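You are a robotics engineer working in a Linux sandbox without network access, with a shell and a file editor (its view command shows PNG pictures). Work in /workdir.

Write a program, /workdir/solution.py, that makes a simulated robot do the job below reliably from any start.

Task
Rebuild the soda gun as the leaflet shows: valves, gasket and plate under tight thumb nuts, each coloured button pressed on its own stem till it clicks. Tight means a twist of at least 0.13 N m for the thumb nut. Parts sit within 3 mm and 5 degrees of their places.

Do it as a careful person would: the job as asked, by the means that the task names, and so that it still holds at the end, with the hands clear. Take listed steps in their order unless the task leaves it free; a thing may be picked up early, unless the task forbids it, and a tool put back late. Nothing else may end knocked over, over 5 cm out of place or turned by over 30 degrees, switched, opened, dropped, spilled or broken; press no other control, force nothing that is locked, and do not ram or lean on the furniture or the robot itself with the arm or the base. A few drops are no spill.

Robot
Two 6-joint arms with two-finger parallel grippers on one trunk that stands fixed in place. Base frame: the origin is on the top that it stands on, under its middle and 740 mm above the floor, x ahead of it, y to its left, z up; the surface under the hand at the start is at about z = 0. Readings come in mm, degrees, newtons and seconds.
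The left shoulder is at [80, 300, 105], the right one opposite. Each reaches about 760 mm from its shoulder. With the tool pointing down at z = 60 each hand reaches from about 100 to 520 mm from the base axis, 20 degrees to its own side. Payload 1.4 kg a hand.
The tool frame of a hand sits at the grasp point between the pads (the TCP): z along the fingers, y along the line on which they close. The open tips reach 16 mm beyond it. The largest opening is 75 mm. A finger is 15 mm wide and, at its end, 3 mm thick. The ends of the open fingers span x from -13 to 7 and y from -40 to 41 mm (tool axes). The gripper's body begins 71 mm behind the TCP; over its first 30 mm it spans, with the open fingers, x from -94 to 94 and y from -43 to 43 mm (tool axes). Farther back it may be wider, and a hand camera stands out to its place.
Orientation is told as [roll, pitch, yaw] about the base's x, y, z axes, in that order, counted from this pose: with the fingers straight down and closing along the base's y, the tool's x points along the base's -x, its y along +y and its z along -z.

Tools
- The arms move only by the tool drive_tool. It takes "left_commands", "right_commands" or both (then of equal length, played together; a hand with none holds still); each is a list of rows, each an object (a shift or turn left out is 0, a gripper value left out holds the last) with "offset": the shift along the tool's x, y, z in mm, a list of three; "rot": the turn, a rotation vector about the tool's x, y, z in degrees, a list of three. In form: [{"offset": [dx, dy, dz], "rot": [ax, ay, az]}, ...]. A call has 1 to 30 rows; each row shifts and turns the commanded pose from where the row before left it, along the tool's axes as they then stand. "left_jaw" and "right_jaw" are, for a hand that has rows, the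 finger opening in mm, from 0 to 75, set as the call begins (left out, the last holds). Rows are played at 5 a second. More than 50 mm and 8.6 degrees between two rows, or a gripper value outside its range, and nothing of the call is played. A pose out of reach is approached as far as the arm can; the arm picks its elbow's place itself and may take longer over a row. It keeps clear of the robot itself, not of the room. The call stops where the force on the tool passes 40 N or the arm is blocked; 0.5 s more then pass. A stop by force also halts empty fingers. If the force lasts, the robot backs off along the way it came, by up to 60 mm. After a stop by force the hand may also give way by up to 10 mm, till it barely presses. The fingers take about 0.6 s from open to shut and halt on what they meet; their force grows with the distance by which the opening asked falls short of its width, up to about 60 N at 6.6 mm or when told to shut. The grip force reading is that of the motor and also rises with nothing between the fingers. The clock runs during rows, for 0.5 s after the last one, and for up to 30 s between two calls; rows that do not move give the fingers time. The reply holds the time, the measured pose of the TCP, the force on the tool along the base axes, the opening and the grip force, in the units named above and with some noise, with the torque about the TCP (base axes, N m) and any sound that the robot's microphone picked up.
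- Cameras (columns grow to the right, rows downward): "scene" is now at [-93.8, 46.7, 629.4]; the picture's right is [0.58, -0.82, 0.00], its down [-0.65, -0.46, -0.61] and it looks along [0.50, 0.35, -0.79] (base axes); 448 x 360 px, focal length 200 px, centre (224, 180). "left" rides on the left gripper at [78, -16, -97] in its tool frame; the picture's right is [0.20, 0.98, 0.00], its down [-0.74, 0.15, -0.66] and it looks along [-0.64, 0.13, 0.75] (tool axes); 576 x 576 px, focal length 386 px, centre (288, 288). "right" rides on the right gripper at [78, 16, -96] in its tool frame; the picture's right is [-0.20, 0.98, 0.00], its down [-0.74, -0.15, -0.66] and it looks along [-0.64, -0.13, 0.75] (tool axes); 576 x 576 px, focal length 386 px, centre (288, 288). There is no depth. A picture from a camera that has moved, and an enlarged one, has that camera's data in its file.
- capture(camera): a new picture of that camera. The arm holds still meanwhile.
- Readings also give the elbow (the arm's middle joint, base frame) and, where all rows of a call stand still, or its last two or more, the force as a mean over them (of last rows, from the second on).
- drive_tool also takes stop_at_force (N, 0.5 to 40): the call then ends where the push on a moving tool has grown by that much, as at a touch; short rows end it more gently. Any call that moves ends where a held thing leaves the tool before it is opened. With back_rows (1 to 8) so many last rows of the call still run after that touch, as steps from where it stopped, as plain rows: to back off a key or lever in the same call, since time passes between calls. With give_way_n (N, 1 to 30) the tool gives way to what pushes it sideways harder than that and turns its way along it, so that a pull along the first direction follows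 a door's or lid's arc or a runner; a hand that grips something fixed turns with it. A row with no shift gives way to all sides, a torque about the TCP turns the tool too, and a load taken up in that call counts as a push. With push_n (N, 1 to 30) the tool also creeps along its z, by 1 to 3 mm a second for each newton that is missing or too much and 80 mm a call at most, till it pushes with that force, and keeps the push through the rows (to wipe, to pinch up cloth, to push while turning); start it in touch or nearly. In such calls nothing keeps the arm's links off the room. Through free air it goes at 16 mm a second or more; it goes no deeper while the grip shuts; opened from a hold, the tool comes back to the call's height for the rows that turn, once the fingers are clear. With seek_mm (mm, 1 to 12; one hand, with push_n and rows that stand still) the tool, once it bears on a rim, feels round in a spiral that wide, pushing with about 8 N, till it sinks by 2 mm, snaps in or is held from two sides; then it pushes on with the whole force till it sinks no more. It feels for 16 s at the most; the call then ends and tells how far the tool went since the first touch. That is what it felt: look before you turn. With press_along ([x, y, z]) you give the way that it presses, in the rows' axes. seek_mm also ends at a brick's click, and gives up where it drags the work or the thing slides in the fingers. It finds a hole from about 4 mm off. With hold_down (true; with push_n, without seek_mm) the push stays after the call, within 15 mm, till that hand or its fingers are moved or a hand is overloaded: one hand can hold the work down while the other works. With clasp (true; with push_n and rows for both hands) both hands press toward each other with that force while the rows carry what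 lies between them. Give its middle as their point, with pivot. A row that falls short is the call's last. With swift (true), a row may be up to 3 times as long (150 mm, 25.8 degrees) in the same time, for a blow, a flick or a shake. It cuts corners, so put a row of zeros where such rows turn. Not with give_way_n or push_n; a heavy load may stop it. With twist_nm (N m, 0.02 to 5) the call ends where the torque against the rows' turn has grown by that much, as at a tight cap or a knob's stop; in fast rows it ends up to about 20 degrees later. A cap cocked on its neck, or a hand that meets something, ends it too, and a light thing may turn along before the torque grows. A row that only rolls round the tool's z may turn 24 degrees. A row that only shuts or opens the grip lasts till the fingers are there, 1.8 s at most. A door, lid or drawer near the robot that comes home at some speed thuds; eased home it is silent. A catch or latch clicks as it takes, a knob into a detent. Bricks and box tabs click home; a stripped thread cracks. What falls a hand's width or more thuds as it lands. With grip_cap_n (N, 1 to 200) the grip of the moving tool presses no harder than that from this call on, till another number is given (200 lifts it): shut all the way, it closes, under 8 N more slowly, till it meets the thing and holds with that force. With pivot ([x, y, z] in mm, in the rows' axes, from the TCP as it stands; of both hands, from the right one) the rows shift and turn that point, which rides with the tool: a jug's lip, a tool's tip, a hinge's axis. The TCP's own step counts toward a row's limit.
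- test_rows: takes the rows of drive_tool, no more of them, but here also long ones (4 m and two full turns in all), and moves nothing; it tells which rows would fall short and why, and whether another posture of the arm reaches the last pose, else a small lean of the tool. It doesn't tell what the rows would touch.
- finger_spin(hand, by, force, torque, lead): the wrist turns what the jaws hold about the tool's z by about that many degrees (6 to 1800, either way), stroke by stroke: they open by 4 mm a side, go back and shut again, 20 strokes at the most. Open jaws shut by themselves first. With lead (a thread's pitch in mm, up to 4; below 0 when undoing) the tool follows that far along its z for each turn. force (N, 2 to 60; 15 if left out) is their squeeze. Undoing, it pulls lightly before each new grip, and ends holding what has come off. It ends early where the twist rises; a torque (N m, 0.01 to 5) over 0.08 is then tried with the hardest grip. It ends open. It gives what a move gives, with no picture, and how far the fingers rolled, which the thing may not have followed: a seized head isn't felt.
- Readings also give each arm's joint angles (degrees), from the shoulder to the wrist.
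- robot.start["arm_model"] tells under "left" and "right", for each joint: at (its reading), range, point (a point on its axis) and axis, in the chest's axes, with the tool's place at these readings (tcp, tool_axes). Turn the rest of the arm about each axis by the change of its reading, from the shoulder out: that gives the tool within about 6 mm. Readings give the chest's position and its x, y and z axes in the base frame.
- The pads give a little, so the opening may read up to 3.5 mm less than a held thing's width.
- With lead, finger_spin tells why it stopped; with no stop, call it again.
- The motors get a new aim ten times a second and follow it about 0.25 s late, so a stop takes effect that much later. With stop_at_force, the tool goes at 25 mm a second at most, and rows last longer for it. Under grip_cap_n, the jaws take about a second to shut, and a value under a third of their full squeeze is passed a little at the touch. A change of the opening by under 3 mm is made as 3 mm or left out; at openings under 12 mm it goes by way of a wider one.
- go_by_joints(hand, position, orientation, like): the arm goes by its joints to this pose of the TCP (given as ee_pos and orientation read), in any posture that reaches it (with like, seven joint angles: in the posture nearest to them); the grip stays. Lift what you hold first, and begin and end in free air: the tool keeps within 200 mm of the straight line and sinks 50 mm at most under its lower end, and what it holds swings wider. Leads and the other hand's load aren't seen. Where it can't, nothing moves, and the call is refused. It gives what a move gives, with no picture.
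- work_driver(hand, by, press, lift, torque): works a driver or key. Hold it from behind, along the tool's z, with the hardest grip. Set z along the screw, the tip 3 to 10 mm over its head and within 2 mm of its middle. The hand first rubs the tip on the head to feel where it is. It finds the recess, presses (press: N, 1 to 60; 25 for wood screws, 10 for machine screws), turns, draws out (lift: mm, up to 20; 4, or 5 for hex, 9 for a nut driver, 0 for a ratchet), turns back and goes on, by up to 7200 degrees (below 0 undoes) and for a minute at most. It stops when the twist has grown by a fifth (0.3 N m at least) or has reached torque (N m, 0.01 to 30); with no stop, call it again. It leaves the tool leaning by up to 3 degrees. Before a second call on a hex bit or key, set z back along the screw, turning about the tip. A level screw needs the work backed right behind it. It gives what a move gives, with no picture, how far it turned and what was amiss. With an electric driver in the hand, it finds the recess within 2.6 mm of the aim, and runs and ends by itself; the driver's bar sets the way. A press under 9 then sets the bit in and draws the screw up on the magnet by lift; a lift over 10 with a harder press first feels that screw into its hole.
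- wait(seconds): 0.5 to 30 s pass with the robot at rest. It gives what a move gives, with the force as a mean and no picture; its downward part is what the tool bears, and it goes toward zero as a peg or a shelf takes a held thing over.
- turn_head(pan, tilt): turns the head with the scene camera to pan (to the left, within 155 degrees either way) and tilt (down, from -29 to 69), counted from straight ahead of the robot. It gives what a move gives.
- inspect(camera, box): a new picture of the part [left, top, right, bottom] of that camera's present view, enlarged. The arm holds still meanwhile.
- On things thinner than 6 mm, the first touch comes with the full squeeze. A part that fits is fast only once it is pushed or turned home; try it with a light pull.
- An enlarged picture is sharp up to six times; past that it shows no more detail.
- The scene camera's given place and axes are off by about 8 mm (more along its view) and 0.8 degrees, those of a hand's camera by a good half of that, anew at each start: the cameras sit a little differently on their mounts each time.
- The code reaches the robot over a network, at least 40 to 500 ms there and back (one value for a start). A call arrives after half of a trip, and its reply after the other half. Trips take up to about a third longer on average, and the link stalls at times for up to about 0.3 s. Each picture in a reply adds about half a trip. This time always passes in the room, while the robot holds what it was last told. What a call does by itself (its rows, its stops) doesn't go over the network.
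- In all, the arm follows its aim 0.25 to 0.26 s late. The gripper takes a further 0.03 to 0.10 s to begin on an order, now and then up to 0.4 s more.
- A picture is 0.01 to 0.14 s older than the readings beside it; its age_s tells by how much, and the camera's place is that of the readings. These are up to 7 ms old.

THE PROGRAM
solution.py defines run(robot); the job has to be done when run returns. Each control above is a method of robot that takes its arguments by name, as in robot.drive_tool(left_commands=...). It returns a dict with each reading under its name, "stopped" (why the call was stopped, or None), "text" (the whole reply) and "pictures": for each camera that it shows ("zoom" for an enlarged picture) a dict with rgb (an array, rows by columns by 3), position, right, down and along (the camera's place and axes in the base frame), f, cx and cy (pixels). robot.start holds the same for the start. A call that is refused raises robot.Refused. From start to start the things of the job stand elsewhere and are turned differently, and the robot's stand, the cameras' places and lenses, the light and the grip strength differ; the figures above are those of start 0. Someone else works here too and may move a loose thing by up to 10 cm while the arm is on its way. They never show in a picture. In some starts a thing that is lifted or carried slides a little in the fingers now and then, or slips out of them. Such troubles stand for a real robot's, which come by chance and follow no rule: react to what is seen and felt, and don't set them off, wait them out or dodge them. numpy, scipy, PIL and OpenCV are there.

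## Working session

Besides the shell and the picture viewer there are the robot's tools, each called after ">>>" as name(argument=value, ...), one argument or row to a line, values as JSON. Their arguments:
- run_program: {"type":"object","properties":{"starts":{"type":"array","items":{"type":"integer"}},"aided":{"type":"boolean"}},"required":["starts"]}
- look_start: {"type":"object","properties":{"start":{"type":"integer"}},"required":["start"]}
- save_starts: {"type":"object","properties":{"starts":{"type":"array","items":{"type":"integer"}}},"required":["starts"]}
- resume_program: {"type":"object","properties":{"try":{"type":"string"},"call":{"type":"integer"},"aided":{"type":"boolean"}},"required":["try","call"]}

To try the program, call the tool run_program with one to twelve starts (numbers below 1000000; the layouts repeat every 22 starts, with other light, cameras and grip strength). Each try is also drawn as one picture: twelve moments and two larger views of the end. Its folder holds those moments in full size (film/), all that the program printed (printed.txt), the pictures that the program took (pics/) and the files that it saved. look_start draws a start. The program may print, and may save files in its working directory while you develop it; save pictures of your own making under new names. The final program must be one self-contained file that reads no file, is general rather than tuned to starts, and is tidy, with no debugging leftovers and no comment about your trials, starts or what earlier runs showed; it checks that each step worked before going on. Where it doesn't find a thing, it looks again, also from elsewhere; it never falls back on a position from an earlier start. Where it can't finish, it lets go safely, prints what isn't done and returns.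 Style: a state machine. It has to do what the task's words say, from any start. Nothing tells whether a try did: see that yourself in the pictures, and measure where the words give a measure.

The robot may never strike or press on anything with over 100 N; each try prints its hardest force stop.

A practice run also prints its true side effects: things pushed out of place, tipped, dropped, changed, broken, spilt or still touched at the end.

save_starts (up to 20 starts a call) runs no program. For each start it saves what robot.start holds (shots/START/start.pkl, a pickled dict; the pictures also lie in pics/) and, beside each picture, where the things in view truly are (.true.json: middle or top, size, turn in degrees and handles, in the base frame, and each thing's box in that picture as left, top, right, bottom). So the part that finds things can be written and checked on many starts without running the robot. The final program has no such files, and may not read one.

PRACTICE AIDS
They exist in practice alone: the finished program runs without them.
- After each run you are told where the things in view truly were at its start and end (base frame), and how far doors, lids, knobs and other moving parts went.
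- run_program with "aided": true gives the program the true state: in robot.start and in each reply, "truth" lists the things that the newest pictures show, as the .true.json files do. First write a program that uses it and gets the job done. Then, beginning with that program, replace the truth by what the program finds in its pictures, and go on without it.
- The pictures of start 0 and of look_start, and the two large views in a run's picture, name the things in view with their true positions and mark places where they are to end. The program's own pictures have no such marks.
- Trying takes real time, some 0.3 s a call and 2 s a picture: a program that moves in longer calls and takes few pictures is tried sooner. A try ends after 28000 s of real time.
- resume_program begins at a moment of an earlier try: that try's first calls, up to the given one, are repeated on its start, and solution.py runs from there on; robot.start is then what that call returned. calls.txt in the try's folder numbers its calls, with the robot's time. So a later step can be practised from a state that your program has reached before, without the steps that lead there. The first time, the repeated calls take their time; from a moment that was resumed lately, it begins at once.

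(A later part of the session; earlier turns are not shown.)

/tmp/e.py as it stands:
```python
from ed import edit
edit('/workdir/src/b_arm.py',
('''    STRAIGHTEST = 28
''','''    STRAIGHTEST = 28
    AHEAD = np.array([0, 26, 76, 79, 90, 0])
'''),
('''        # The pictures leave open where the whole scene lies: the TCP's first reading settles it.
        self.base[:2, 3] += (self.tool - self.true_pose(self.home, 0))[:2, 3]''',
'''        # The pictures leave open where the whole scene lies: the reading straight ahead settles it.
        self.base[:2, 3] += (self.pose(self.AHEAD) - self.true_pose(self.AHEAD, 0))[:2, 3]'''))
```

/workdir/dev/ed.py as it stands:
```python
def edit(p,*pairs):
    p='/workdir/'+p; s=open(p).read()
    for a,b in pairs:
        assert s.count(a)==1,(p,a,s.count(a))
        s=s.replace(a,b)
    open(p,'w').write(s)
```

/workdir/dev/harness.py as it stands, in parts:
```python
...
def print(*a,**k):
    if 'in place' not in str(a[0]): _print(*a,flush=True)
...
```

>>> run_program(
  starts=[10,14,17,11,12,13,15,16,18,19,2,28],
  aided=true,
)

```text
start 10: the program ran to its end; ended at 1550 s after 703 calls; force stops 0; side effects: none; picture: runs/030_start10/film.png
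truly, at the start (base frame, mm): valve spool middle [409.0, 394.0, 19.0], turned 139.0 degrees; valve spool middle [415.0, 254.0, 19.0], turned -117.0 degrees; valve spool middle [519.0, 494.0, 19.0], turned 147.0 degrees; gun gasket middle [475.0, 340.0, 13.0], turned -90.0 degrees; button plate middle [464.0, 132.0, 14.0], turned -94.0 degrees; white button middle [404.0, 431.0, 7.0], turned -121.0 degrees; bar torch middle [398.0, -389.0, 54.0], turned -30.0 degrees; snuffer lid middle [475.0, -245.0, 35.0], turned -90.0 degrees; serving slate middle [360.0, -225.0, 9.0], turned -90.0 degrees; gasket rest middle [475.0, 340.0, 6.0], turned -90.0 degrees; brass chimney middle [255.0, -255.0, 14.0], turned -90.0 degrees; plate rest middle [464.0, 132.0, 6.0], turned -94.0 degrees; valve holder middle [370.0, 495.0, 9.0], turned -90.0 degrees; soda gun leaflet middle [621.0, 240.0, 133.0], turned -91.0 degrees; rim seal middle [255.0, -155.0, 6.0], turned -90.0 degrees; smoke top middle [475.0, -105.0, 18.0], turned -90.0 degrees
truly, at the end (base frame, mm): gun gasket middle [475.0, 340.0, 13.0], turned -90.0 degrees; button plate middle [464.0, 132.0, 14.0], turned -94.0 degrees; bar torch middle [398.0, -389.0, 54.0], turned -30.0 degrees; snuffer lid middle [475.0, -245.0, 35.0], turned -90.0 degrees; serving slate middle [360.0, -225.0, 9.0], turned -90.0 degrees; brass chimney middle [255.0, -255.0, 14.0], turned -90.0 degrees; rim seal middle [255.0, -155.0, 6.0], turned -90.0 degrees; smoke top middle [475.0, -105.0, 18.0], turned -90.0 degrees; smoker leaflet middle [629.0, -225.0, 133.0], turned -90.0 degrees; ice block middle [380.0, -45.0, 22.0], turned -78.0 degrees; valve holder middle [370.0, 495.0, 9.0], turned -90.0 degrees; ice dish middle [380.0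, -45.0, 5.0], turned -90.0 degrees; rocks glass middle [270.0, -45.0, 42.0], turned -90.0 degrees; plate rest middle [464.0, 132.0, 6.0], turned -94.0 degrees; soda gun leaflet middle [621.0, 240.0, 133.0], turned -91.0 degrees
Setback: the valve has not gone in.
Setback: the valve has not gone in.
Setback: the valve has not gone in.
Setback: the valve has not gone in.
Setback: there is no way to take the valve.
Setback: there is no way to see the valve.
Setback: there is no way to see the valve.
Setback: the valve is not where it was.
Setback: the valve is not where it was.
Setback: the valve is not where it was.
Setback: the valve is not where it was.
Setback: there is no way to take the valve.
Setback: there is no way to see the valve.
Setback: there is no way to see the valve.
Setback: the valve is not where it was.
Setback: the valve is not where it was.
Setback: the valve is not where it was.
Setback: the valve is not where it was.
Not done: valve, gasket, plate, thumb nut, thumb nut, white button, yellow button, green button, brown button, purple button, orange button, blue button, red button.
calls 703 real 2140 cpu 496

start 14: the program ran to its end; ended at 1635 s after 925 calls; force stops 0; side effects: none; picture: runs/030_start14/film.png
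truly, at the start (base frame, mm): valve spool middle [512.0, 526.0, 19.0], turned 25.0 degrees; valve spool middle [487.0, 483.0, 19.0], turned -42.0 degrees; valve spool middle [410.0, 312.0, 19.0], turned -102.0 degrees; gun gasket middle [470.0, 326.0, 13.0], turned -87.0 degrees; button plate middle [483.0, 82.0, 14.0], turned -92.0 degrees; thumb nut middle [240.0, 198.0, 10.0], turned 42.0 degrees; thumb nut middle [135.0, 219.0, 10.0], turned -100.0 degrees; yellow button middle [471.0, 204.0, 7.0], turned -145.0 degrees; red button middle [490.0, 447.0, 7.0], turned -178.0 degrees; bar torch middle [398.0, -389.0, 54.0], turned -30.0 degrees; snuffer lid middle [475.0, -245.0, 35.0], turned -90.0 degrees; serving slate middle [360.0, -225.0, 9.0], turned -90.0 degrees; gasket rest middle [470.0, 326.0, 6.0], turned -87.0 degrees; brass chimney middle [255.0, -255.0, 14.0], turned -90.0 degrees; soda gun leaflet middle [629.0, 280.0, 133.0], turned -90.0 degrees; smoke top middle [475.0, -105.0, 18.0], turned -90.0 degrees
truly, at the end (base frame, mm): valve spool middle [375.0, 266.0, 65.0], turned 47.0 degrees; valve spool middle [375.0, 294.0, 65.0], turned -52.0 degrees; valve spool middle [375.0, 322.0, 65.0], turned 1.0 degrees; valve spool middle [375.0, 238.0, 65.0], turned -130.0 degrees; gun gasket middle [359.0, 280.0, 67.0], turned -90.0 degrees; button plate middle [361.0, 280.0, 70.0], turned 90.0 degrees; thumb nut middle [360.0, 356.0, 82.0], turned 46.0 degrees; thumb nut middle [360.0, 204.0, 82.0], turned -151.0 degrees; brown button middle [375.0, 322.0, 83.0], turned -88.0 degrees; green button middle [375.0, 294.0, 83.0], turned 117.0 degrees; yellow button middle [375.0, 266.0, 83.0], turned -92.0 degrees; white button middle [375.0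, 238.0, 83.0], turned -66.0 degrees; red button middle [345.0, 322.0, 83.0], turned -89.0 degrees; blue button middle [345.0, 294.0, 83.0], turned -4.0 degrees; bar torch middle [398.0, -389.0, 54.0], turned -30.0 degrees; snuffer lid middle [475.0, -245.0, 35.0], turned -90.0 degrees
Setback: there is no way to take the valve.
Setback: the robot refuses all ways from here.
Setback: the robot refuses all ways from here.
Setback: the valve has not gone in.
The soda gun is rebuilt.
calls 925 real 2136 cpu 186

start 17: the program ran to its end; ended at 1215 s after 537 calls; force stops 0; side effects: none; picture: runs/030_start17/film.png
truly, at the start (base frame, mm): valve spool middle [365.0, 360.0, 19.0], turned 93.0 degrees; valve spool middle [372.0, 230.0, 5.0], turned 91.0 degrees; gun gasket middle [416.0, 330.0, 13.0], turned -89.0 degrees; button plate middle [419.0, 134.0, 14.0], turned -86.0 degrees; thumb nut middle [105.0, 136.0, 10.0], turned -153.0 degrees; snuffer lid middle [425.0, -245.0, 35.0], turned -90.0 degrees; gasket rest middle [416.0, 330.0, 6.0], turned -89.0 degrees; bar torch middle [348.0, -389.0, 54.0], turned -30.0 degrees; serving slate middle [310.0, -225.0, 9.0], turned -90.0 degrees; soda gun leaflet middle [579.0, 280.0, 133.0], turned -90.0 degrees; smoker leaflet middle [579.0, -225.0, 133.0], turned -90.0 degrees; plate rest middle [419.0, 134.0, 6.0], turned -86.0 degrees; smoke top middle [425.0, -105.0, 18.0], turned -90.0 degrees; brass chimney middle [205.0, -255.0, 14.0], turned -90.0 degrees; valve holder middle [337.0, 498.0, 9.0], turned -94.0 degrees; rim seal middle [205.0, -155.0, 6.0], turned -90.0 degrees
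truly, at the end (base frame, mm): valve spool middle [325.0, 238.0, 65.0], turned 6.0 degrees; valve spool middle [325.0, 294.0, 65.0], turned 86.0 degrees; valve spool middle [325.0, 266.0, 65.0], turned 75.0 degrees; valve spool middle [372.0, 230.0, 5.0], turned 91.0 degrees; gun gasket middle [416.0, 330.0, 13.0], turned -89.0 degrees; button plate middle [419.0, 134.0, 14.0], turned -86.0 degrees; thumb nut middle [105.0, 136.0, 10.0], turned -153.0 degrees; thumb nut middle [342.0, 142.0, 10.0], turned 153.0 degrees; snuffer lid middle [425.0, -245.0, 35.0], turned -90.0 degrees; bar torch middle [348.0, -389.0, 54.0], turned -30.0 degrees; serving slate middle [310.0, -225.0, 9.0], turned -90.0 degrees; smoker leaflet middle [579.0, -225.0, 133.0], turned -90.0 degrees; smoke top middle [425.0, -105.0, 18.0], turned -90.0 degrees; gasket rest middle [416.0, 330.0, 6.0], turned -89.0 degrees; brass chimney middle [205.0, -255.0, 14.0], turned -90.0 degrees; valve holder middle [337.0, 498.0, 9.0], turned -94.0 degrees
Setback: there is no way to take the valve.
Setback: there is no way to take the valve.
Setback: there is no way to take the valve.
Setback: the valve is not where it was.
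Setback: the valve is not where it was.
Setback: there is no way to take the valve.
Setback: there is no way to take the valve.
Setback: there is no way to take the valve.
Setback: there is no way to take the valve.
Setback: there is no way to take the valve.
Setback: there is no way to take the valve.
Setback: there is no way to take the valve.
Setback: there is no way to take the valve.
Setback: there is no way to take the valve.
Not done: valve, gasket, plate, thumb nut, thumb nut, white button, yellow button, green button, brown button, purple button, orange button, blue button, red button.
calls 537 real 1699 cpu 375

start 11: the program ran to its end; ended at 2037 s after 1065 calls; force stops 0; side effects: none; picture: runs/030_start11/film.png
truly, at the start (base frame, mm): valve spool middle [407.0, 201.0, 19.0], turned 33.0 degrees; gun gasket middle [471.0, 309.0, 13.0], turned -88.0 degrees; button plate middle [464.0, 90.0, 14.0], turned -93.0 degrees; thumb nut middle [225.0, 197.0, 10.0], turned 122.0 degrees; thumb nut middle [191.0, 128.0, 10.0], turned 63.0 degrees; green button middle [408.0, 374.0, 7.0], turned 130.0 degrees; purple button middle [409.0, 243.0, 7.0], turned -144.0 degrees; bar torch middle [398.0, -389.0, 54.0], turned -30.0 degrees; snuffer lid middle [475.0, -245.0, 35.0], turned -90.0 degrees; gasket rest middle [471.0, 309.0, 6.0], turned -88.0 degrees; serving slate middle [360.0, -225.0, 9.0], turned -90.0 degrees; brass chimney middle [255.0, -255.0, 14.0], turned -90.0 degrees; soda gun leaflet middle [629.0, 280.0, 133.0], turned -90.0 degrees; valve holder middle [370.0, 495.0, 9.0], turned -90.0 degrees; rim seal middle [255.0, -155.0, 6.0], turned -90.0 degrees; smoke top middle [475.0, -105.0, 18.0], turned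 -90.0 degrees
truly, at the end (base frame, mm): valve spool middle [375.0, 322.0, 65.0], turned 41.0 degrees; valve spool middle [345.0, 322.0, 65.0], turned 52.0 degrees; gun gasket middle [360.0, 281.0, 67.0], turned -90.0 degrees; button plate middle [359.0, 279.0, 70.0], turned -90.0 degrees; thumb nut middle [360.0, 356.0, 82.0], turned 127.0 degrees; thumb nut middle [360.0, 204.0, 82.0], turned 64.0 degrees; brown button middle [375.0, 322.0, 83.0], turned -172.0 degrees; green button middle [375.0, 294.0, 83.0], turned 125.0 degrees; red button middle [345.0, 322.0, 83.0], turned 27.0 degrees; blue button middle [345.0, 294.0, 83.0], turned -165.0 degrees; bar torch middle [398.0, -389.0, 54.0], turned -30.0 degrees; snuffer lid middle [475.0, -245.0, 35.0], turned -90.0 degrees; serving slate middle [360.0, -225.0, 9.0], turned -90.0 degrees; brass chimney middle [255.0, -255.0, 14.0], turned -90.0 degrees; rim seal middle [255.0, -155.0, 6.0], turned -90.0 degrees; smoke top middle [475.0, -105.0, 18.0], turned -90.0 degrees
Setback: a part has slipped out of the hand.
Setback: the purple button calls for another grasp.
Setback: the purple button calls for another grasp.
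Setback: the purple button calls for another grasp.
Setback: the blue button is not where it was.
The soda gun is rebuilt.
calls 1065 real 2838 cpu 455

start 12: the program ran to its end; ended at 1406 s after 813 calls; force stops 0; side effects: none; picture: runs/030_start12/film.png
truly, at the start (base frame, mm): valve spool middle [423.0, 421.0, 19.0], turned 27.0 degrees; gun gasket middle [475.0, 340.0, 13.0], turned -90.0 degrees; button plate middle [475.0, 130.0, 14.0], turned -90.0 degrees; thumb nut middle [414.0, 138.0, 10.0], turned 164.0 degrees; green button middle [416.0, 261.0, 7.0], turned 119.0 degrees; bar torch middle [398.0, -389.0, 54.0], turned -30.0 degrees; snuffer lid middle [475.0, -245.0, 35.0], turned -90.0 degrees; serving slate middle [360.0, -225.0, 9.0], turned -90.0 degrees; gasket rest middle [475.0, 340.0, 6.0], turned -90.0 degrees; brass chimney middle [255.0, -255.0, 14.0], turned -90.0 degrees; plate rest middle [475.0, 130.0, 6.0], turned -90.0 degrees; valve holder middle [370.0, 495.0, 9.0], turned -90.0 degrees; soda gun leaflet middle [631.0, 274.0, 133.0], turned -90.0 degrees; rim seal middle [255.0, -155.0, 6.0], turned -90.0 degrees; smoke top middle [475.0, -105.0, 18.0], turned -90.0 degrees; smoker leaflet middle [629.0, -225.0, 133.0], turned -90.0 degrees
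truly, at the end (base frame, mm): valve spool middle [375.0, 294.0, 65.0], turned 16.0 degrees; valve spool middle [345.0, 322.0, 65.0], turned -11.0 degrees; valve spool middle [375.0, 322.0, 65.0], turned 12.0 degrees; valve spool middle [345.0, 294.0, 65.0], turned -147.0 degrees; gun gasket middle [361.0, 281.0, 67.0], turned 90.0 degrees; button plate middle [360.0, 281.0, 70.0], turned -90.0 degrees; thumb nut middle [360.0, 356.0, 82.0], turned -116.0 degrees; thumb nut middle [360.0, 204.0, 82.0], turned 135.0 degrees; brown button middle [375.0, 322.0, 83.0], turned -85.0 degrees; green button middle [375.0, 294.0, 83.0], turned 155.0 degrees; red button middle [345.0, 322.0, 83.0], turned 126.0 degrees; blue button middle [345.0, 294.0, 83.0], turned -102.0 degrees; bar torch middle [398.0, -389.0, 54.0], turned -30.0 degrees; snuffer lid middle [475.0, -245.0, 35.0], turned -90.0 degrees; serving slate middle [360.0, -225.0, 9.0], turned -90.0 degrees; brass chimney middle [255.0, -255.0, 14.0], turned -90.0 degrees
Setback: the valve has not gone in.
Setback: the valve has not gone in.
The soda gun is rebuilt.
calls 813 real 1832 cpu 47

start 13: the program ran to its end; ended at 1342 s after 752 calls; force stops 0; side effects: none; picture: runs/030_start13/film.png
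truly, at the start (base frame, mm): valve spool middle [481.0, 483.0, 19.0], turned -73.0 degrees; gun gasket middle [470.0, 319.0, 13.0], turned -90.0 degrees; button plate middle [463.0, 85.0, 14.0], turned -89.0 degrees; thumb nut middle [234.0, 305.0, 10.0], turned -153.0 degrees; bar torch middle [398.0, -389.0, 54.0], turned -30.0 degrees; snuffer lid middle [475.0, -245.0, 35.0], turned -90.0 degrees; gasket rest middle [470.0, 319.0, 6.0], turned -90.0 degrees; serving slate middle [360.0, -225.0, 9.0], turned -90.0 degrees; brass chimney middle [255.0, -255.0, 14.0], turned -90.0 degrees; valve holder middle [370.0, 495.0, 9.0], turned -90.0 degrees; soda gun leaflet middle [616.0, 364.0, 133.0], turned -90.0 degrees; smoke top middle [475.0, -105.0, 18.0], turned -90.0 degrees; rim seal middle [255.0, -155.0, 6.0], turned -90.0 degrees; smoker leaflet middle [629.0, -225.0, 133.0], turned -90.0 degrees; plate rest middle [463.0, 85.0, 6.0], turned -89.0 degrees; ice block middle [380.0, -45.0, 22.0], turned -78.0 degrees
truly, at the end (base frame, mm): valve spool middle [375.0, 322.0, 65.0], turned 97.0 degrees; gun gasket middle [360.0, 279.0, 67.0], turned 90.0 degrees; button plate middle [359.0, 279.0, 70.0], turned -90.0 degrees; thumb nut middle [360.0, 204.0, 82.0], turned 31.0 degrees; thumb nut middle [360.0, 356.0, 82.0], turned -125.0 degrees; brown button middle [375.0, 322.0, 83.0], turned 55.0 degrees; green button middle [375.0, 294.0, 83.0], turned 64.0 degrees; red button middle [345.0, 322.0, 83.0], turned 29.0 degrees; blue button middle [345.0, 294.0, 83.0], turned 122.0 degrees; bar torch middle [398.0, -389.0, 54.0], turned -30.0 degrees; snuffer lid middle [475.0, -245.0, 35.0], turned -90.0 degrees; serving slate middle [360.0, -225.0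, 9.0], turned -90.0 degrees; brass chimney middle [255.0, -255.0, 14.0], turned -90.0 degrees; smoke top middle [475.0, -105.0, 18.0], turned -90.0 degrees; rim seal middle [255.0, -155.0, 6.0], turned -90.0 degrees; smoker leaflet middle [629.0, -225.0, 133.0], turned -90.0 degrees
Setback: the thumb nut calls for another grasp.
The soda gun is rebuilt.
calls 752 real 1836 cpu 106

start 15: the program ran to its end; ended at 1273 s after 779 calls; force stops 0; side effects: none; picture: runs/030_start15/film.png
truly, at the start (base frame, mm): valve spool middle [171.0, 554.0, 19.0], turned -58.0 degrees; valve spool middle [380.0, 611.0, 19.0], turned 58.0 degrees; gun gasket middle [482.0, 336.0, 13.0], turned -91.0 degrees; button plate middle [482.0, 82.0, 14.0], turned -92.0 degrees; white button middle [297.0, 603.0, 7.0], turned -73.0 degrees; bar torch middle [398.0, -389.0, 54.0], turned -30.0 degrees; snuffer lid middle [475.0, -245.0, 35.0], turned -90.0 degrees; serving slate middle [360.0, -225.0, 9.0], turned -90.0 degrees; brass chimney middle [255.0, -255.0, 14.0], turned -90.0 degrees; rim seal middle [255.0, -155.0, 6.0], turned -90.0 degrees; smoke top middle [475.0, -105.0, 18.0], turned -90.0 degrees; smoker leaflet middle [629.0, -225.0, 133.0], turned -90.0 degrees; valve holder middle [370.0, 495.0, 9.0], turned -90.0 degrees; ice block middle [380.0, -45.0, 22.0], turned -78.0 degrees; ice dish middle [380.0, -45.0, 5.0], turned -90.0 degrees; rocks glass middle [270.0, -45.0, 42.0], turned -90.0 degrees
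truly, at the end (base frame, mm): valve spool middle [375.0, 322.0, 65.0], turned -15.0 degrees; gun gasket middle [360.0, 279.0, 67.0], turned 90.0 degrees; button plate middle [360.0, 280.0, 70.0], turned 90.0 degrees; thumb nut middle [360.0, 356.0, 82.0], turned 97.0 degrees; brown button middle [375.0, 322.0, 83.0], turned 70.0 degrees; green button middle [375.0, 294.0, 83.0], turned 159.0 degrees; yellow button middle [375.0, 266.0, 83.0], turned -21.0 degrees; white button middle [375.0, 238.0, 83.0], turned -134.0 degrees; red button middle [345.0, 322.0, 83.0], turned 112.0 degrees; blue button middle [345.0, 294.0, 83.0], turned 5.0 degrees; bar torch middle [398.0, -389.0, 54.0], turned -30.0 degrees; snuffer lid middle [475.0, -245.0, 35.0], turned -90.0 degrees; serving slate middle [360.0, -225.0, 9.0], turned -90.0 degrees; brass chimney middle [255.0, -255.0, 14.0], turned -90.0 degrees; rim seal middle [255.0, -155.0, 6.0], turned -90.0 degrees; smoke top middle [475.0, -105.0, 18.0], turned -90.0 degrees
Setback: the plate has not gone in.
Setback: the plate has slid in the fingers.
The soda gun is rebuilt.
calls 779 real 1732 cpu 44

start 16: the program ran to its end; ended at 1583 s after 774 calls; force stops 0; side effects: none; picture: runs/030_start16/film.png
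truly, at the start (base frame, mm): valve spool middle [374.0, 554.0, 19.0], turned -161.0 degrees; valve spool middle [353.0, 645.0, 19.0], turned 154.0 degrees; gun gasket middle [452.0, 347.0, 13.0], turned -86.0 degrees; button plate middle [479.0, 136.0, 14.0], turned -85.0 degrees; green button middle [515.0, 535.0, 7.0], turned -171.0 degrees; white button middle [431.0, 604.0, 7.0], turned 66.0 degrees; bar torch middle [398.0, -389.0, 54.0], turned -30.0 degrees; snuffer lid middle [475.0, -245.0, 35.0], turned -90.0 degrees; serving slate middle [360.0, -225.0, 9.0], turned -90.0 degrees; brass chimney middle [255.0, -255.0, 14.0], turned -90.0 degrees; rim seal middle [255.0, -155.0, 6.0], turned -90.0 degrees; smoke top middle [475.0, -105.0, 18.0], turned -90.0 degrees; smoker leaflet middle [629.0, -225.0, 133.0], turned -90.0 degrees; valve holder middle [370.0, 495.0, 9.0], turned -90.0 degrees; ice block middle [380.0, -45.0, 22.0], turned -78.0 degrees; ice dish middle [380.0, -45.0, 5.0], turned -90.0 degrees
truly, at the end (base frame, mm): valve spool middle [375.0, 322.0, 65.0], turned -55.0 degrees; button plate middle [360.0, 279.0, 70.0], turned -90.0 degrees; thumb nut middle [360.0, 356.0, 82.0], turned -87.0 degrees; brown button middle [375.0, 322.0, 83.0], turned 119.0 degrees; green button middle [375.0, 294.0, 83.0], turned 159.0 degrees; red button middle [345.0, 322.0, 83.0], turned -164.0 degrees; blue button middle [345.0, 294.0, 83.0], turned -61.0 degrees; bar torch middle [398.0, -389.0, 54.0], turned -30.0 degrees; snuffer lid middle [475.0, -245.0, 35.0], turned -90.0 degrees; serving slate middle [360.0, -225.0, 9.0], turned -90.0 degrees; brass chimney middle [255.0, -255.0, 14.0], turned -90.0 degrees; rim seal middle [255.0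, -155.0, 6.0], turned -90.0 degrees; smoke top middle [475.0, -105.0, 18.0], turned -90.0 degrees; smoker leaflet middle [629.0, -225.0, 133.0], turned -90.0 degrees; gasket rest middle [451.0, 347.0, 6.0], turned -86.0 degrees; valve holder middle [370.0, 495.0, 9.0], turned -90.0 degrees
Setback: the valve has not gone in.
The soda gun is rebuilt.
calls 774 real 1934 cpu 46

start 18: the program ran to its end; ended at 1537 s after 771 calls; force stops 0; side effects: none; picture: runs/030_start18/film.png
truly, at the start (base frame, mm): valve spool middle [414.0, 301.0, 19.0], turned -98.0 degrees; valve spool middle [411.0, 425.0, 19.0], turned -174.0 degrees; gun gasket middle [475.0, 340.0, 13.0], turned -90.0 degrees; button plate middle [458.0, 125.0, 14.0], turned -103.0 degrees; thumb nut middle [178.0, 107.0, 10.0], turned 105.0 degrees; thumb nut middle [117.0, 66.0, 10.0], turned 68.0 degrees; orange button middle [279.0, 61.0, 7.0], turned 103.0 degrees; bar torch middle [398.0, -389.0, 54.0], turned -30.0 degrees; gasket rest middle [475.0, 340.0, 6.0], turned -90.0 degrees; snuffer lid middle [475.0, -245.0, 35.0], turned -90.0 degrees; serving slate middle [360.0, -225.0, 9.0], turned -90.0 degrees; brass chimney middle [255.0, -255.0, 14.0], turned -90.0 degrees; plate rest middle [458.0, 125.0, 6.0], turned -103.0 degrees; soda gun leaflet middle [624.0, 275.0, 133.0], turned -92.0 degrees; valve holder middle [370.0, 495.0, 9.0], turned -90.0 degrees; smoke top middle [475.0, -105.0, 18.0], turned -90.0 degrees
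truly, at the end (base frame, mm): gun gasket middle [359.0, 279.0, 67.0], turned 90.0 degrees; button plate middle [360.0, 279.0, 70.0], turned -90.0 degrees; thumb nut middle [360.0, 356.0, 82.0], turned 139.0 degrees; thumb nut middle [360.0, 204.0, 82.0], turned 88.0 degrees; brown button middle [375.0, 322.0, 83.0], turned -56.0 degrees; green button middle [375.0, 294.0, 83.0], turned 143.0 degrees; red button middle [345.0, 322.0, 83.0], turned -87.0 degrees; blue button middle [345.0, 294.0, 83.0], turned 159.0 degrees; bar torch middle [398.0, -389.0, 54.0], turned -30.0 degrees; snuffer lid middle [475.0, -245.0, 35.0], turned -90.0 degrees; serving slate middle [360.0, -225.0, 9.0], turned -90.0 degrees; brass chimney middle [255.0, -255.0, 14.0], turned -90.0 degrees; smoke top middle [475.0, -105.0, 18.0], turned -90.0 degrees; smoker leaflet middle [629.0, -225.0, 133.0], turned -90.0 degrees; rim seal middle [255.0, -155.0, 6.0], turned -90.0 degrees; gasket rest middle [475.0, 340.0, 6.0], turned -90.0 degrees
The soda gun is rebuilt.
calls 771 real 1983 cpu 44

start 19: the program ran to its end; ended at 1532 s after 766 calls; force stops 0; side effects: none; picture: runs/030_start19/film.png
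truly, at the start (base frame, mm): valve spool middle [159.0, 561.0, 19.0], turned 85.0 degrees; valve spool middle [203.0, 563.0, 19.0], turned -118.0 degrees; valve spool middle [291.0, 605.0, 19.0], turned 148.0 degrees; valve spool middle [288.0, 575.0, 19.0], turned 54.0 degrees; valve spool middle [340.0, 564.0, 19.0], turned -90.0 degrees; gun gasket middle [432.0, 342.0, 13.0], turned -90.0 degrees; button plate middle [428.0, 88.0, 14.0], turned -88.0 degrees; thumb nut middle [209.0, 176.0, 10.0], turned -170.0 degrees; thumb nut middle [210.0, 282.0, 10.0], turned 3.0 degrees; yellow button middle [263.0, 62.0, 7.0], turned -92.0 degrees; blue button middle [157.0, 262.0, 7.0], turned 22.0 degrees; snuffer lid middle [425.0, -245.0, 35.0], turned -90.0 degrees; bar torch middle [348.0, -389.0, 54.0], turned -30.0 degrees; serving slate middle [310.0, -225.0, 9.0], turned -90.0 degrees; smoker leaflet middle [579.0, -225.0, 133.0], turned -90.0 degrees; valve holder middle [320.0, 495.0, 9.0], turned -90.0 degrees
truly, at the end (base frame, mm): valve spool middle [325.0, 322.0, 65.0], turned 140.0 degrees; gun gasket middle [309.0, 280.0, 67.0], turned 90.0 degrees; button plate middle [310.0, 279.0, 70.0], turned -90.0 degrees; thumb nut middle [310.0, 204.0, 82.0], turned 170.0 degrees; thumb nut middle [310.0, 356.0, 82.0], turned 63.0 degrees; brown button middle [325.0, 322.0, 83.0], turned -160.0 degrees; green button middle [325.0, 294.0, 83.0], turned -83.0 degrees; red button middle [295.0, 322.0, 83.0], turned -68.0 degrees; blue button middle [295.0, 294.0, 83.0], turned -2.0 degrees; snuffer lid middle [425.0, -245.0, 35.0], turned -90.0 degrees; bar torch middle [348.0, -389.0, 54.0], turned -30.0 degrees; serving slate middle [310.0, -225.0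, 9.0], turned -90.0 degrees; smoker leaflet middle [579.0, -225.0, 133.0], turned -90.0 degrees; smoke top middle [425.0, -105.0, 18.0], turned -90.0 degrees; brass chimney middle [205.0, -255.0, 14.0], turned -90.0 degrees; gasket rest middle [432.0, 342.0, 6.0], turned -90.0 degrees
Setback: a part has slipped out of the hand.
The soda gun is rebuilt.
calls 766 real 1934 cpu 53

start 2: the program ran to its end; ended at 1316 s after 786 calls; force stops 0; side effects: none; picture: runs/030_start2/film.png
truly, at the start (base frame, mm): valve spool middle [425.0, 409.0, 19.0], turned 112.0 degrees; valve spool middle [502.0, 499.0, 19.0], turned 169.0 degrees; gun gasket middle [480.0, 310.0, 13.0], turned -89.0 degrees; button plate middle [477.0, 89.0, 14.0], turned -83.0 degrees; thumb nut middle [119.0, 55.0, 10.0], turned 78.0 degrees; bar torch middle [398.0, -389.0, 54.0], turned -30.0 degrees; snuffer lid middle [475.0, -245.0, 35.0], turned -90.0 degrees; serving slate middle [360.0, -225.0, 9.0], turned -90.0 degrees; gasket rest middle [480.0, 310.0, 6.0], turned -89.0 degrees; brass chimney middle [255.0, -255.0, 14.0], turned -90.0 degrees; valve holder middle [370.0, 495.0, 9.0], turned -90.0 degrees; soda gun leaflet middle [629.0, 280.0, 133.0], turned -90.0 degrees; rim seal middle [255.0, -155.0, 6.0], turned -90.0 degrees; smoke top middle [475.0, -105.0, 18.0], turned -90.0 degrees; smoker leaflet middle [629.0, -225.0, 133.0], turned -90.0 degrees; ice block middle [380.0, -45.0, 22.0], turned -78.0 degrees
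truly, at the end (base frame, mm): gun gasket middle [360.0, 280.0, 67.0], turned -90.0 degrees; button plate middle [360.0, 280.0, 70.0], turned -90.0 degrees; thumb nut middle [360.0, 204.0, 82.0], turned 101.0 degrees; thumb nut middle [360.0, 356.0, 82.0], turned 37.0 degrees; brown button middle [375.0, 322.0, 83.0], turned 38.0 degrees; green button middle [375.0, 294.0, 83.0], turned 114.0 degrees; red button middle [345.0, 322.0, 83.0], turned -51.0 degrees; blue button middle [345.0, 294.0, 83.0], turned -28.0 degrees; bar torch middle [398.0, -389.0, 54.0], turned -30.0 degrees; snuffer lid middle [475.0, -245.0, 35.0], turned -90.0 degrees; serving slate middle [360.0, -225.0, 9.0], turned -90.0 degrees; brass chimney middle [255.0, -255.0, 14.0], turned -90.0 degrees; rim seal middle [255.0, -155.0, 6.0], turned -90.0 degrees; smoke top middle [475.0, -105.0, 18.0], turned -90.0 degrees; smoker leaflet middle [629.0, -225.0, 133.0], turned -90.0 degrees; valve holder middle [370.0, 495.0, 9.0], turned -90.0 degrees
Setback: the gasket has not gone in.
The soda gun is rebuilt.
calls 786 real 1861 cpu 60

start 28: the program ran to its end; ended at 1585 s after 804 calls; force stops 0; side effects: none; picture: runs/030_start28/film.png
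truly, at the start (base frame, mm): valve spool middle [373.0, 571.0, 19.0], turned -86.0 degrees; valve spool middle [286.0, 587.0, 19.0], turned 50.0 degrees; valve spool middle [572.0, 529.0, 19.0], turned 101.0 degrees; valve spool middle [443.0, 601.0, 19.0], turned 9.0 degrees; gun gasket middle [490.0, 286.0, 13.0], turned -90.0 degrees; button plate middle [487.0, 91.0, 14.0], turned -91.0 degrees; thumb nut middle [143.0, 306.0, 10.0], turned 28.0 degrees; bar torch middle [398.0, -389.0, 54.0], turned -30.0 degrees; snuffer lid middle [475.0, -245.0, 35.0], turned -90.0 degrees; serving slate middle [360.0, -225.0, 9.0], turned -90.0 degrees; brass chimney middle [255.0, -255.0, 14.0], turned -90.0 degrees; smoke top middle [475.0, -105.0, 18.0], turned -90.0 degrees; rim seal middle [255.0, -155.0, 6.0], turned -90.0 degrees; smoker leaflet middle [629.0, -225.0, 133.0], turned -90.0 degrees; valve holder middle [375.0, 483.0, 9.0], turned -91.0 degrees; ice block middle [380.0, -45.0, 22.0], turned -78.0 degrees
truly, at the end (base frame, mm): valve spool middle [375.0, 322.0, 65.0], turned 120.0 degrees; button plate middle [359.0, 279.0, 70.0], turned 90.0 degrees; thumb nut middle [360.0, 356.0, 82.0], turned -116.0 degrees; thumb nut middle [360.0, 204.0, 82.0], turned -113.0 degrees; brown button middle [375.0, 322.0, 83.0], turned 175.0 degrees; green button middle [375.0, 294.0, 83.0], turned 78.0 degrees; red button middle [345.0, 322.0, 83.0], turned 46.0 degrees; blue button middle [345.0, 294.0, 83.0], turned -29.0 degrees; bar torch middle [398.0, -389.0, 54.0], turned -30.0 degrees; snuffer lid middle [475.0, -245.0, 35.0], turned -90.0 degrees; serving slate middle [360.0, -225.0, 9.0], turned -90.0 degrees; brass chimney middle [255.0, -255.0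, 14.0], turned -90.0 degrees; smoke top middle [475.0, -105.0, 18.0], turned -90.0 degrees; rim seal middle [255.0, -155.0, 6.0], turned -90.0 degrees; smoker leaflet middle [629.0, -225.0, 133.0], turned -90.0 degrees; valve holder middle [375.0, 483.0, 9.0], turned -91.0 degrees
Setback: the valve has not gone in.
Setback: the white button is not where it was.
The soda gun is rebuilt.
calls 804 real 2070 cpu 70
```

```bash
cd /workdir/dev; sed -i "s#/workdir/src/b_arm.py#src/b_arm.py#" /tmp/e.py; PYTHONPATH=. python3 /tmp/e.py; cd ..; cat > dev/tt.py <<'E'
import sys,re
# short trace: only the lines around trouble
for name in sys.argv[2:]:
    L=open('/workdir/runs/%s/trace.txt'%name).read().split('\n'); print('==',name)
    w=int(sys.argv[1])
    for i,l in enumerate(L):
        if '**' in l or 'SEARCH' in l or 'RECOVER' in l or 'PUT_ASIDE' in l or 'REGAUGE' in l:
            n=len(re.findall(r'\[ident@[^@]*?-\]',l)); l=re.sub(r'\[ident@[^@]*? -\] ?','',l); l=re.sub(r' +',' ',l)
            print(l[:w],'(%d phantoms)'%n if n else '')
E
python3 dev/tt.py 420 030_start10 030_start17; sed -n 2p runs/030_start10/trace.txt; sed -n 2p runs/030_start17/trace.txt
```

```text
== 030_start10
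 CHOOSE:175 APPROACH:175 [grasp y0 p-16 r0 a0 o19] AIM:177 [confirm@179 1.33 [434. 578. 19.] [ 1.5 -1. 0. ] t0] TAKE:179 CARRY:184 GAUGE:186 [gauge@187 1.02 [ 0.1 -0.5 -2.3] lean 15.9->16.6] INSERT:187 [rim@188 1.13 [0. 0.1 0. ]] ** the valve has not gone in 
 RECOVER:194 [down [ 1.7 0.2 19.9] od 14 F[-0.3, -0.6, 10.0]] CARRY:196 GAUGE:198 [gauge@199 1.05 [-0.2 0.1 0.5] lean 16.6->16.7] INSERT:199 [rim@200 1.13 [ 0.1 -0.2 0. ]] ** the valve has not gone in 
 RECOVER:205 [down [ 2. -0.3 19.7] od 13 F[0.7, -0.5, 8.7]] CARRY:207 GAUGE:209 [gauge@210 1.03 [-0.1 0. 0.1] lean 16.7->16.7] REGAUGE:210 [gauge@213 1.16 [-0.1 0. -0.4] lean 16.7->15.6] CARRY:213 GAUGE:215 [gauge@216 1.06 [ 0.5 -0.1 -0.4] lean 15.6->16.3] INSERT:216 [rim@217 1.13 [0.2 0.2 0. ]] ** the valve has not gone in 
 RECOVER:223 [down [ 3.2 0.2 20.3] od 15 F[-0.8, 0.1, 9.0]] CARRY:225 GAUGE:227 [gauge@228 1.02 [-0.6 0.2 1.2] lean 16.3->17.0] INSERT:228 [rim@229 1.13 [0.2 0. 0. ]] [down [ 0.5 0.1 -0.1] od 11 F[-0.2, -0.5, 7.0]] CHECK:239 [seated@240 1.33 [ 0.3 -0.3 -0.1] t0.2] 
 CHOOSE:240 APPROACH:240 [grasp y0 p-16 r0 a0 sl o19] AIM:242 [confirm@244 1.30 [522. 492. 19.] [ 1. -0.1 0. ] t0] TAKE:244 CARRY:251 GAUGE:253 [gauge@254 1.09 [ 0.6 -0.3 -1.6] lean 15.7->16.8] INSERT:254 [rim@255 1.13 [ 0.1 -0.1 0. ]] ** the valve has not gone in 
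 RECOVER:262 [down [ 2.7 0.2 19.2] od 13 F[0.9, 0.0, 8.9]] CARRY:264 GAUGE:266 [gauge@267 1.12 [ 0.1 -0. -0.1] lean 16.8->16.7] INSERT:267 [rim@268 1.13 [0.2 0.1 0. ]] [down [ 0.9 0.1 -0.5] od 11 F[-1.5, 1.1, 6.9]] CHECK:278 [seated@279 1.36 [ 0.5 0.3 -0.4] t0.2] 
 SEARCH:302 [ident@323 [295. 385. 5.] 0.59->0.98 thumb nut t0] [ident@324 [396. 438. 5.] 0.58->1.04 white button t0] [ident@335 [402. 433. 18.] 0.81->1.03 white button t0] [ident@336 [308. 160. 18.] 0.66->1.06 purple button t0] [ident@364 [398. 429. 18.] 0.94->1.03 white button t0] [ident@365 [397. 427. 18.] 0.91->1.05 white button t0] [ident@369 [394. 201. 8.] 0.61->0.85 white button t90] [ident@376 [492. 217. 5.] 0 (37 phantoms)
 CHOOSE:376 APPROACH:376 [grasp NONE] AIM:378 [confirm@380 0.76 [484. 211. 5.] [-2.9 -5.5 -0. ] t90] ** there is no way to take the valve 
 RECOVER:380 
 CHOOSE:380 APPROACH:380 [grasp NONE] ** there is no way to see the valve 
 RECOVER:380 
 CHOOSE:380 APPROACH:380 [grasp NONE] ** there is no way to see the valve 
 RECOVER:380 
 SEARCH:381 [ident@395 [309. 93. 19.] 0.76->1.08 red button t0] [ident@396 [394. 238. 8.] 0.69->0.87 thumb nut t90] [ident@413 [307. 160. 18.] 0.68->1.05 purple button t0] [ident@414 [399. 435. 18.] 0.63->1.03 white button t0] [ident@415 [401. 433. 18.] 0.60->1.04 white button t0] [ident@421 [399. 427. 18.] 0.89->1.05 white button t0] [ident@422 [397. 426. 18.] 0.89->1.05 white button t0] [ident@425 [388. 296. 71.] 0 (4 phantoms)
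 CHOOSE:425 APPROACH:425 [grasp NONE] AIM:427 [confirm@429 0.22 NONE at [444.2 263.5 4.8]] ** the valve is not where it was 
 RECOVER:429 
 SEARCH:430 [ident@453 [401. 433. 18.] 0.65->1.03 white button t0] [ident@454 [399. 435. 18.] 0.57->1.04 white button t0] [ident@463 [396. 428. 18.] 0.96->1.05 white button t0] [ident@464 [397. 427. 18.] 0.95->1.05 white button t0] [ident@467 [445. 266. 5.] 1.11->0.87 valve t90] (3 phantoms)
 CHOOSE:467 APPROACH:467 [grasp NONE] AIM:469 [confirm@471 0.00 NONE at [445.1 263.6 4.8]] ** the valve is not where it was 
 RECOVER:471 
 SEARCH:472 [ident@488 [308. 93. 18.] 0.73->1.09 red button t0] [ident@497 [401. 433. 18.] 0.70->1.02 white button t0] [ident@498 [306. 110. 18.] 0.65->1.07 red button t0] [ident@499 [399. 435. 18.] 0.63->1.03 white button t0] [ident@500 [307. 161. 18.] 0.61->1.05 purple button t0] [ident@503 [492. 216. 5.] 0.67->0.89 valve t90] (2 phantoms)
 CHOOSE:503 APPROACH:503 [grasp NONE] AIM:505 [confirm@507 -0.00 NONE at [492.6 215.8 4.8]] ** the valve is not where it was 
 RECOVER:507 
 SEARCH:508 [ident@536 [308. 161. 18.] 0.64->1.05 purple button t0] [ident@537 [401. 433. 18.] 0.61->1.05 white button t0] [ident@542 [396. 427. 18.] 1.01->1.05 white button t0] [ident@543 [396. 428. 18.] 0.98->1.04 white button t0] [ident@546 [446. 266. 5.] 1.02->0.83 valve t90] (1 phantoms)
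 CHOOSE:546 APPROACH:546 [grasp NONE] AIM:548 [confirm@550 0.05 NONE at [444.7 263.5 4.8]] ** the valve is not where it was 
 RECOVER:550 
 SEARCH:551 [ident@574 [307. 160. 18.] 0.65->1.06 purple button t0] [ident@575 [306. 110. 18.] 0.64->1.07 red button t0] [ident@576 [401. 432. 18.] 0.60->1.03 white button t0] [ident@579 [492. 216. 5.] 0.73->0.85 valve t90] (1 phantoms)
 CHOOSE:579 APPROACH:579 [grasp NONE] AIM:581 [confirm@583 0.67 [483. 211. 5.] [-4.1 -5.3 -0. ] t90] ** there is no way to take the valve 
 RECOVER:583 
 CHOOSE:584 APPROACH:584 [grasp NONE] ** there is no way to see the valve 
 RECOVER:584 
 CHOOSE:585 APPROACH:585 [grasp NONE] ** there is no way to see the valve 
 RECOVER:585 
 SEARCH:586 [ident@612 [491. 217. 5.] 0.71->0.88 valve t90] (1 phantoms)
 CHOOSE:612 APPROACH:612 [grasp NONE] AIM:614 [confirm@616 0.04 NONE at [487.1 216.7 4.8]] ** the valve is not where it was 
 RECOVER:616 
 SEARCH:617 [ident@641 [491. 217. 5.] 0.66->1.01 valve t90] (1 phantoms)
 CHOOSE:641 APPROACH:641 [grasp NONE] AIM:643 [confirm@645 0.01 NONE at [486.9 217.4 4.8]] ** the valve is not where it was 
 RECOVER:645 
 SEARCH:646 [ident@669 [491. 217. 5.] 0.67->1.03 valve t90] 
 CHOOSE:669 APPROACH:669 [grasp NONE] AIM:671 [confirm@673 0.00 NONE at [487.4 217.4 4.8]] ** the valve is not where it was 
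 RECOVER:673 
 SEARCH:674 [ident@697 [491. 217. 5.] 0.69->0.95 valve t90] 
 CHOOSE:697 APPROACH:697 [grasp NONE] AIM:699 [confirm@701 0.55 NONE at [488.3 217.2 4.8]] ** the valve is not where it was 
== 030_start17
 SEARCH:253 [ident@256 [372. 230. 5.] 0.87->0.89 valve t90] 
 CHOOSE:256 APPROACH:256 [grasp NONE] AIM:258 [confirm@260 1.05 [372. 231. 5.] [ 0.7 -0.1 0. ] t90] ** there is no way to take the valve 
 RECOVER:260 
 CHOOSE:260 APPROACH:260 [grasp NONE] AIM:262 [confirm@264 1.03 [372. 231. 5.] [0.2 0.1 0. ] t90] ** there is no way to take the valve 
 RECOVER:264 
 CHOOSE:264 APPROACH:264 [grasp NONE] AIM:266 [confirm@268 1.11 [372. 231. 5.] [-0.4 0.2 0. ] t90] ** there is no way to take the valve 
 RECOVER:268 
 SEARCH:269 [ident@274 [207. 105. 18.] 0.64->1.09 red button t0] [ident@280 [345. 185. 22.] 0.68->0.89 thumb nut t90] [ident@281 [345. 185. 22.] 0.68->0.89 thumb nut t90] [ident@283 [345. 185. 22.] 0.66->0.89 thumb nut t90] [ident@337 [440. 113. 21.] 0.59->1.19 valve t90] (29 phantoms)
 CHOOSE:337 APPROACH:337 [grasp NONE] AIM:339 [confirm@341 -0.05 NONE at [456.5 106.8 4.8]] ** the valve is not where it was 
 RECOVER:341 
 SEARCH:342 [ident@392 [440. 113. 21.] 0.57->1.19 valve t90] (13 phantoms)
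 CHOOSE:392 APPROACH:392 [grasp NONE] AIM:394 [confirm@396 0.10 NONE at [456.6 103.4 4.8]] ** the valve is not where it was 
 RECOVER:396 
 SEARCH:397 [ident@453 [251. 684. 5.] 0.58->0.78 white button t90] [ident@459 [214. 541. 18.] 0.78->0.99 white button t0] [ident@462 [159. 459. 18.] 0.82->1.05 green button t0] (6 phantoms)
 SEARCH:462 [ident@469 [303. 86. 18.] 0.72->1.08 yellow button t0] [ident@470 [303. 86. 18.] 0.72->1.08 yellow button t0] [ident@471 [353. 146. 18.] 0.67->1.07 thumb nut t0] [ident@472 [303. 85. 18.] 0.64->1.08 yellow button t0] [ident@473 [352. 146. 18.] 0.64->1.07 thumb nut t0] [ident@478 [288. 78. 18.] 0.57->1.08 yellow button t0] [ident@485 [372. 229. 5.] 0.64->1.12 valve t90] (9 phantoms)
 CHOOSE:485 APPROACH:485 [grasp NONE] AIM:487 [confirm@489 1.17 [372. 231. 5.] [0.6 0.7 0. ] t90] ** there is no way to take the valve 
 RECOVER:489 
 CHOOSE:490 APPROACH:490 [grasp NONE] AIM:492 [confirm@494 1.15 [372. 230. 5.] [-0.2 -0.4 0. ] t90] ** there is no way to take the valve 
 RECOVER:494 
 CHOOSE:495 APPROACH:495 [grasp NONE] AIM:497 [confirm@499 1.13 [372. 230. 5.] [ 0. -0. 0.] t90] ** there is no way to take the valve 
 RECOVER:499 
 SEARCH:500 [ident@503 [362. 231. 18.] 0.59->1.01 valve t90] 
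 CHOOSE:503 APPROACH:503 [grasp NONE] AIM:505 [confirm@507 1.12 [372. 230. 5.] [ 1.1 -0.7 0. ] t90] ** there is no way to take the valve 
 RECOVER:507 
 CHOOSE:508 APPROACH:508 [grasp NONE] AIM:510 [confirm@512 1.13 [372. 231. 5.] [-0.2 0.8 0. ] t90] ** there is no way to take the valve 
 RECOVER:512 
 CHOOSE:513 APPROACH:513 [grasp NONE] AIM:515 [confirm@517 1.13 [372. 230. 5.] [ 0.3 -0.6 0. ] t90] ** there is no way to take the valve 
 RECOVER:517 
 SEARCH:518 [ident@521 [355. 231. 18.] 0.56->0.99 valve t90] 
 CHOOSE:521 APPROACH:521 [grasp NONE] AIM:523 [confirm@525 1.07 [372. 231. 5.] [0.8 0.2 0. ] t90] ** there is no way to take the valve 
 RECOVER:525 
 CHOOSE:526 APPROACH:526 [grasp NONE] AIM:528 [confirm@530 1.14 [372. 230. 5.] [-0.1 -0.7 0. ] t90] ** there is no way to take the valve 
 RECOVER:530 
 CHOOSE:531 APPROACH:531 [grasp NONE] AIM:533 [confirm@535 1.13 [372. 230. 5.] [0.3 0.1 0. ] t90] ** there is no way to take the valve 
  gasket [475. 339.  13.] 1.00; plate [462. 132.  14.] 1.00; purple button [301. 127.   7.] 0.94 col -13/16; valve [280. 318.  19.] 1.00; thumb nut [293. 372.  10.] 0.95; red button [298.  71.   7.] 0.97 col -10/8; orange button [234. 131.   7.] 0.99 col -11/20; brown button [125.  75.   7.] 0.89 col -8/9; green button [222. 194.   7.] 0.94 col -13/46; yellow button [166. 164.   7.] 0.99 col -12/17; blue button [226. 232.   7.] 0.96 col -14/21; thumb nut [180. 378.  10.] 0.88; valve [172. 531.  18.] 0.97; white button [405. 431.   7.] 0.98 col -16/17; valve [432. 579.  18.] 0.95; valve [521. 492.  19.] 0.93; valve [410. 394.  18.] 0.99; valve [552. 492.  18.] 0.88; valve [414. 254.  18.] 0.98 shifts [array([ 0.2,  0.1, -0.1]), array([0.5, 0.2, 0. ])] gun [359.1 280.7]
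  gasket [417. 331.  13.] 1.00; plate [417. 134.  14.] 1.00; valve [362. 518.  24.] 0.84; valve [200. 373.  18.] 0.94; valve [200. 410.  19.] 0.93; valve [247. 290.  19.] 1.01; orange button [363. 571.   7.] 1.00 col -12/33; valve [232. 399.  18.] 0.92; valve [366. 361.  18.] 0.97; thumb nut [340. 143.  10.] 0.99; yellow button [282.  76.   7.] 0.98 col -13/18; red button [189.  84.   7.] 0.93 col -13/12; purple button [147.  87.   7.] 0.91 col -13/22; blue button [227. 149.   7.] 0.94 col -14/23; brown button [199. 213.   7.] 0.95 col -13/15; thumb nut [103. 141.  10.] 0.89; green button [163. 459.   7.] 0.87 col -10/76; white button [215. 541.   7.] 0.98 col -17/19; valve [181. 538.  18.] 0.97 shifts [array([ 0.5, -0.7, -0.1]), array([1.2, 0.3, 0.3])] gun [309.4 281.5]
```

```bash
cd /workdir; cat dev/v.py; OMP_NUM_THREADS=1 python3 dev/v.py 480 3 030_start17:259,260,488,489,337,341
```

```text
import sys; sys.path.insert(0,'/workdir/dev')
from lib import *
# v.py size cols RUN:call,call ...
size,cols=int(sys.argv[1]),int(sys.argv[2]); ims=[];labs=[]
for a in sys.argv[3:]:
    name,calls=a.split(':'); R=Run(name)
    for c in calls.split(','):
        v=R.view(int(c.rstrip('n'))); it=[] if c.endswith('n') else sorted(v.items,key=lambda i:-i[2])[:1]
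        ims.append(draw(v,it,size)); labs.append('%s %s'%(c,' '.join('%s %.2f'%(i[0],i[2]) for i in it)))
        tcp=v.tool[:3,3]
        print(name,c,'tcp',tcp.round(),[(t['name'],t['centre'],t['tilt']) for t in v.truth if length(np.array(t['centre'])-tcp)<32 and t['name'] not in('soda gun',)])
cv2.imwrite('/workdir/out/a.png',mont(ims,cols,None,labs))
030_start17 259 tcp [395. 228.  75.] []
030_start17 260 tcp [395. 228.  75.] []
030_start17 488 tcp [397. 231.  69.] []
030_start17 489 tcp [396. 231.  69.] []
030_start17 337 tcp [212. 301. 131.] []
030_start17 341 tcp [458.  88.  64.] []
```

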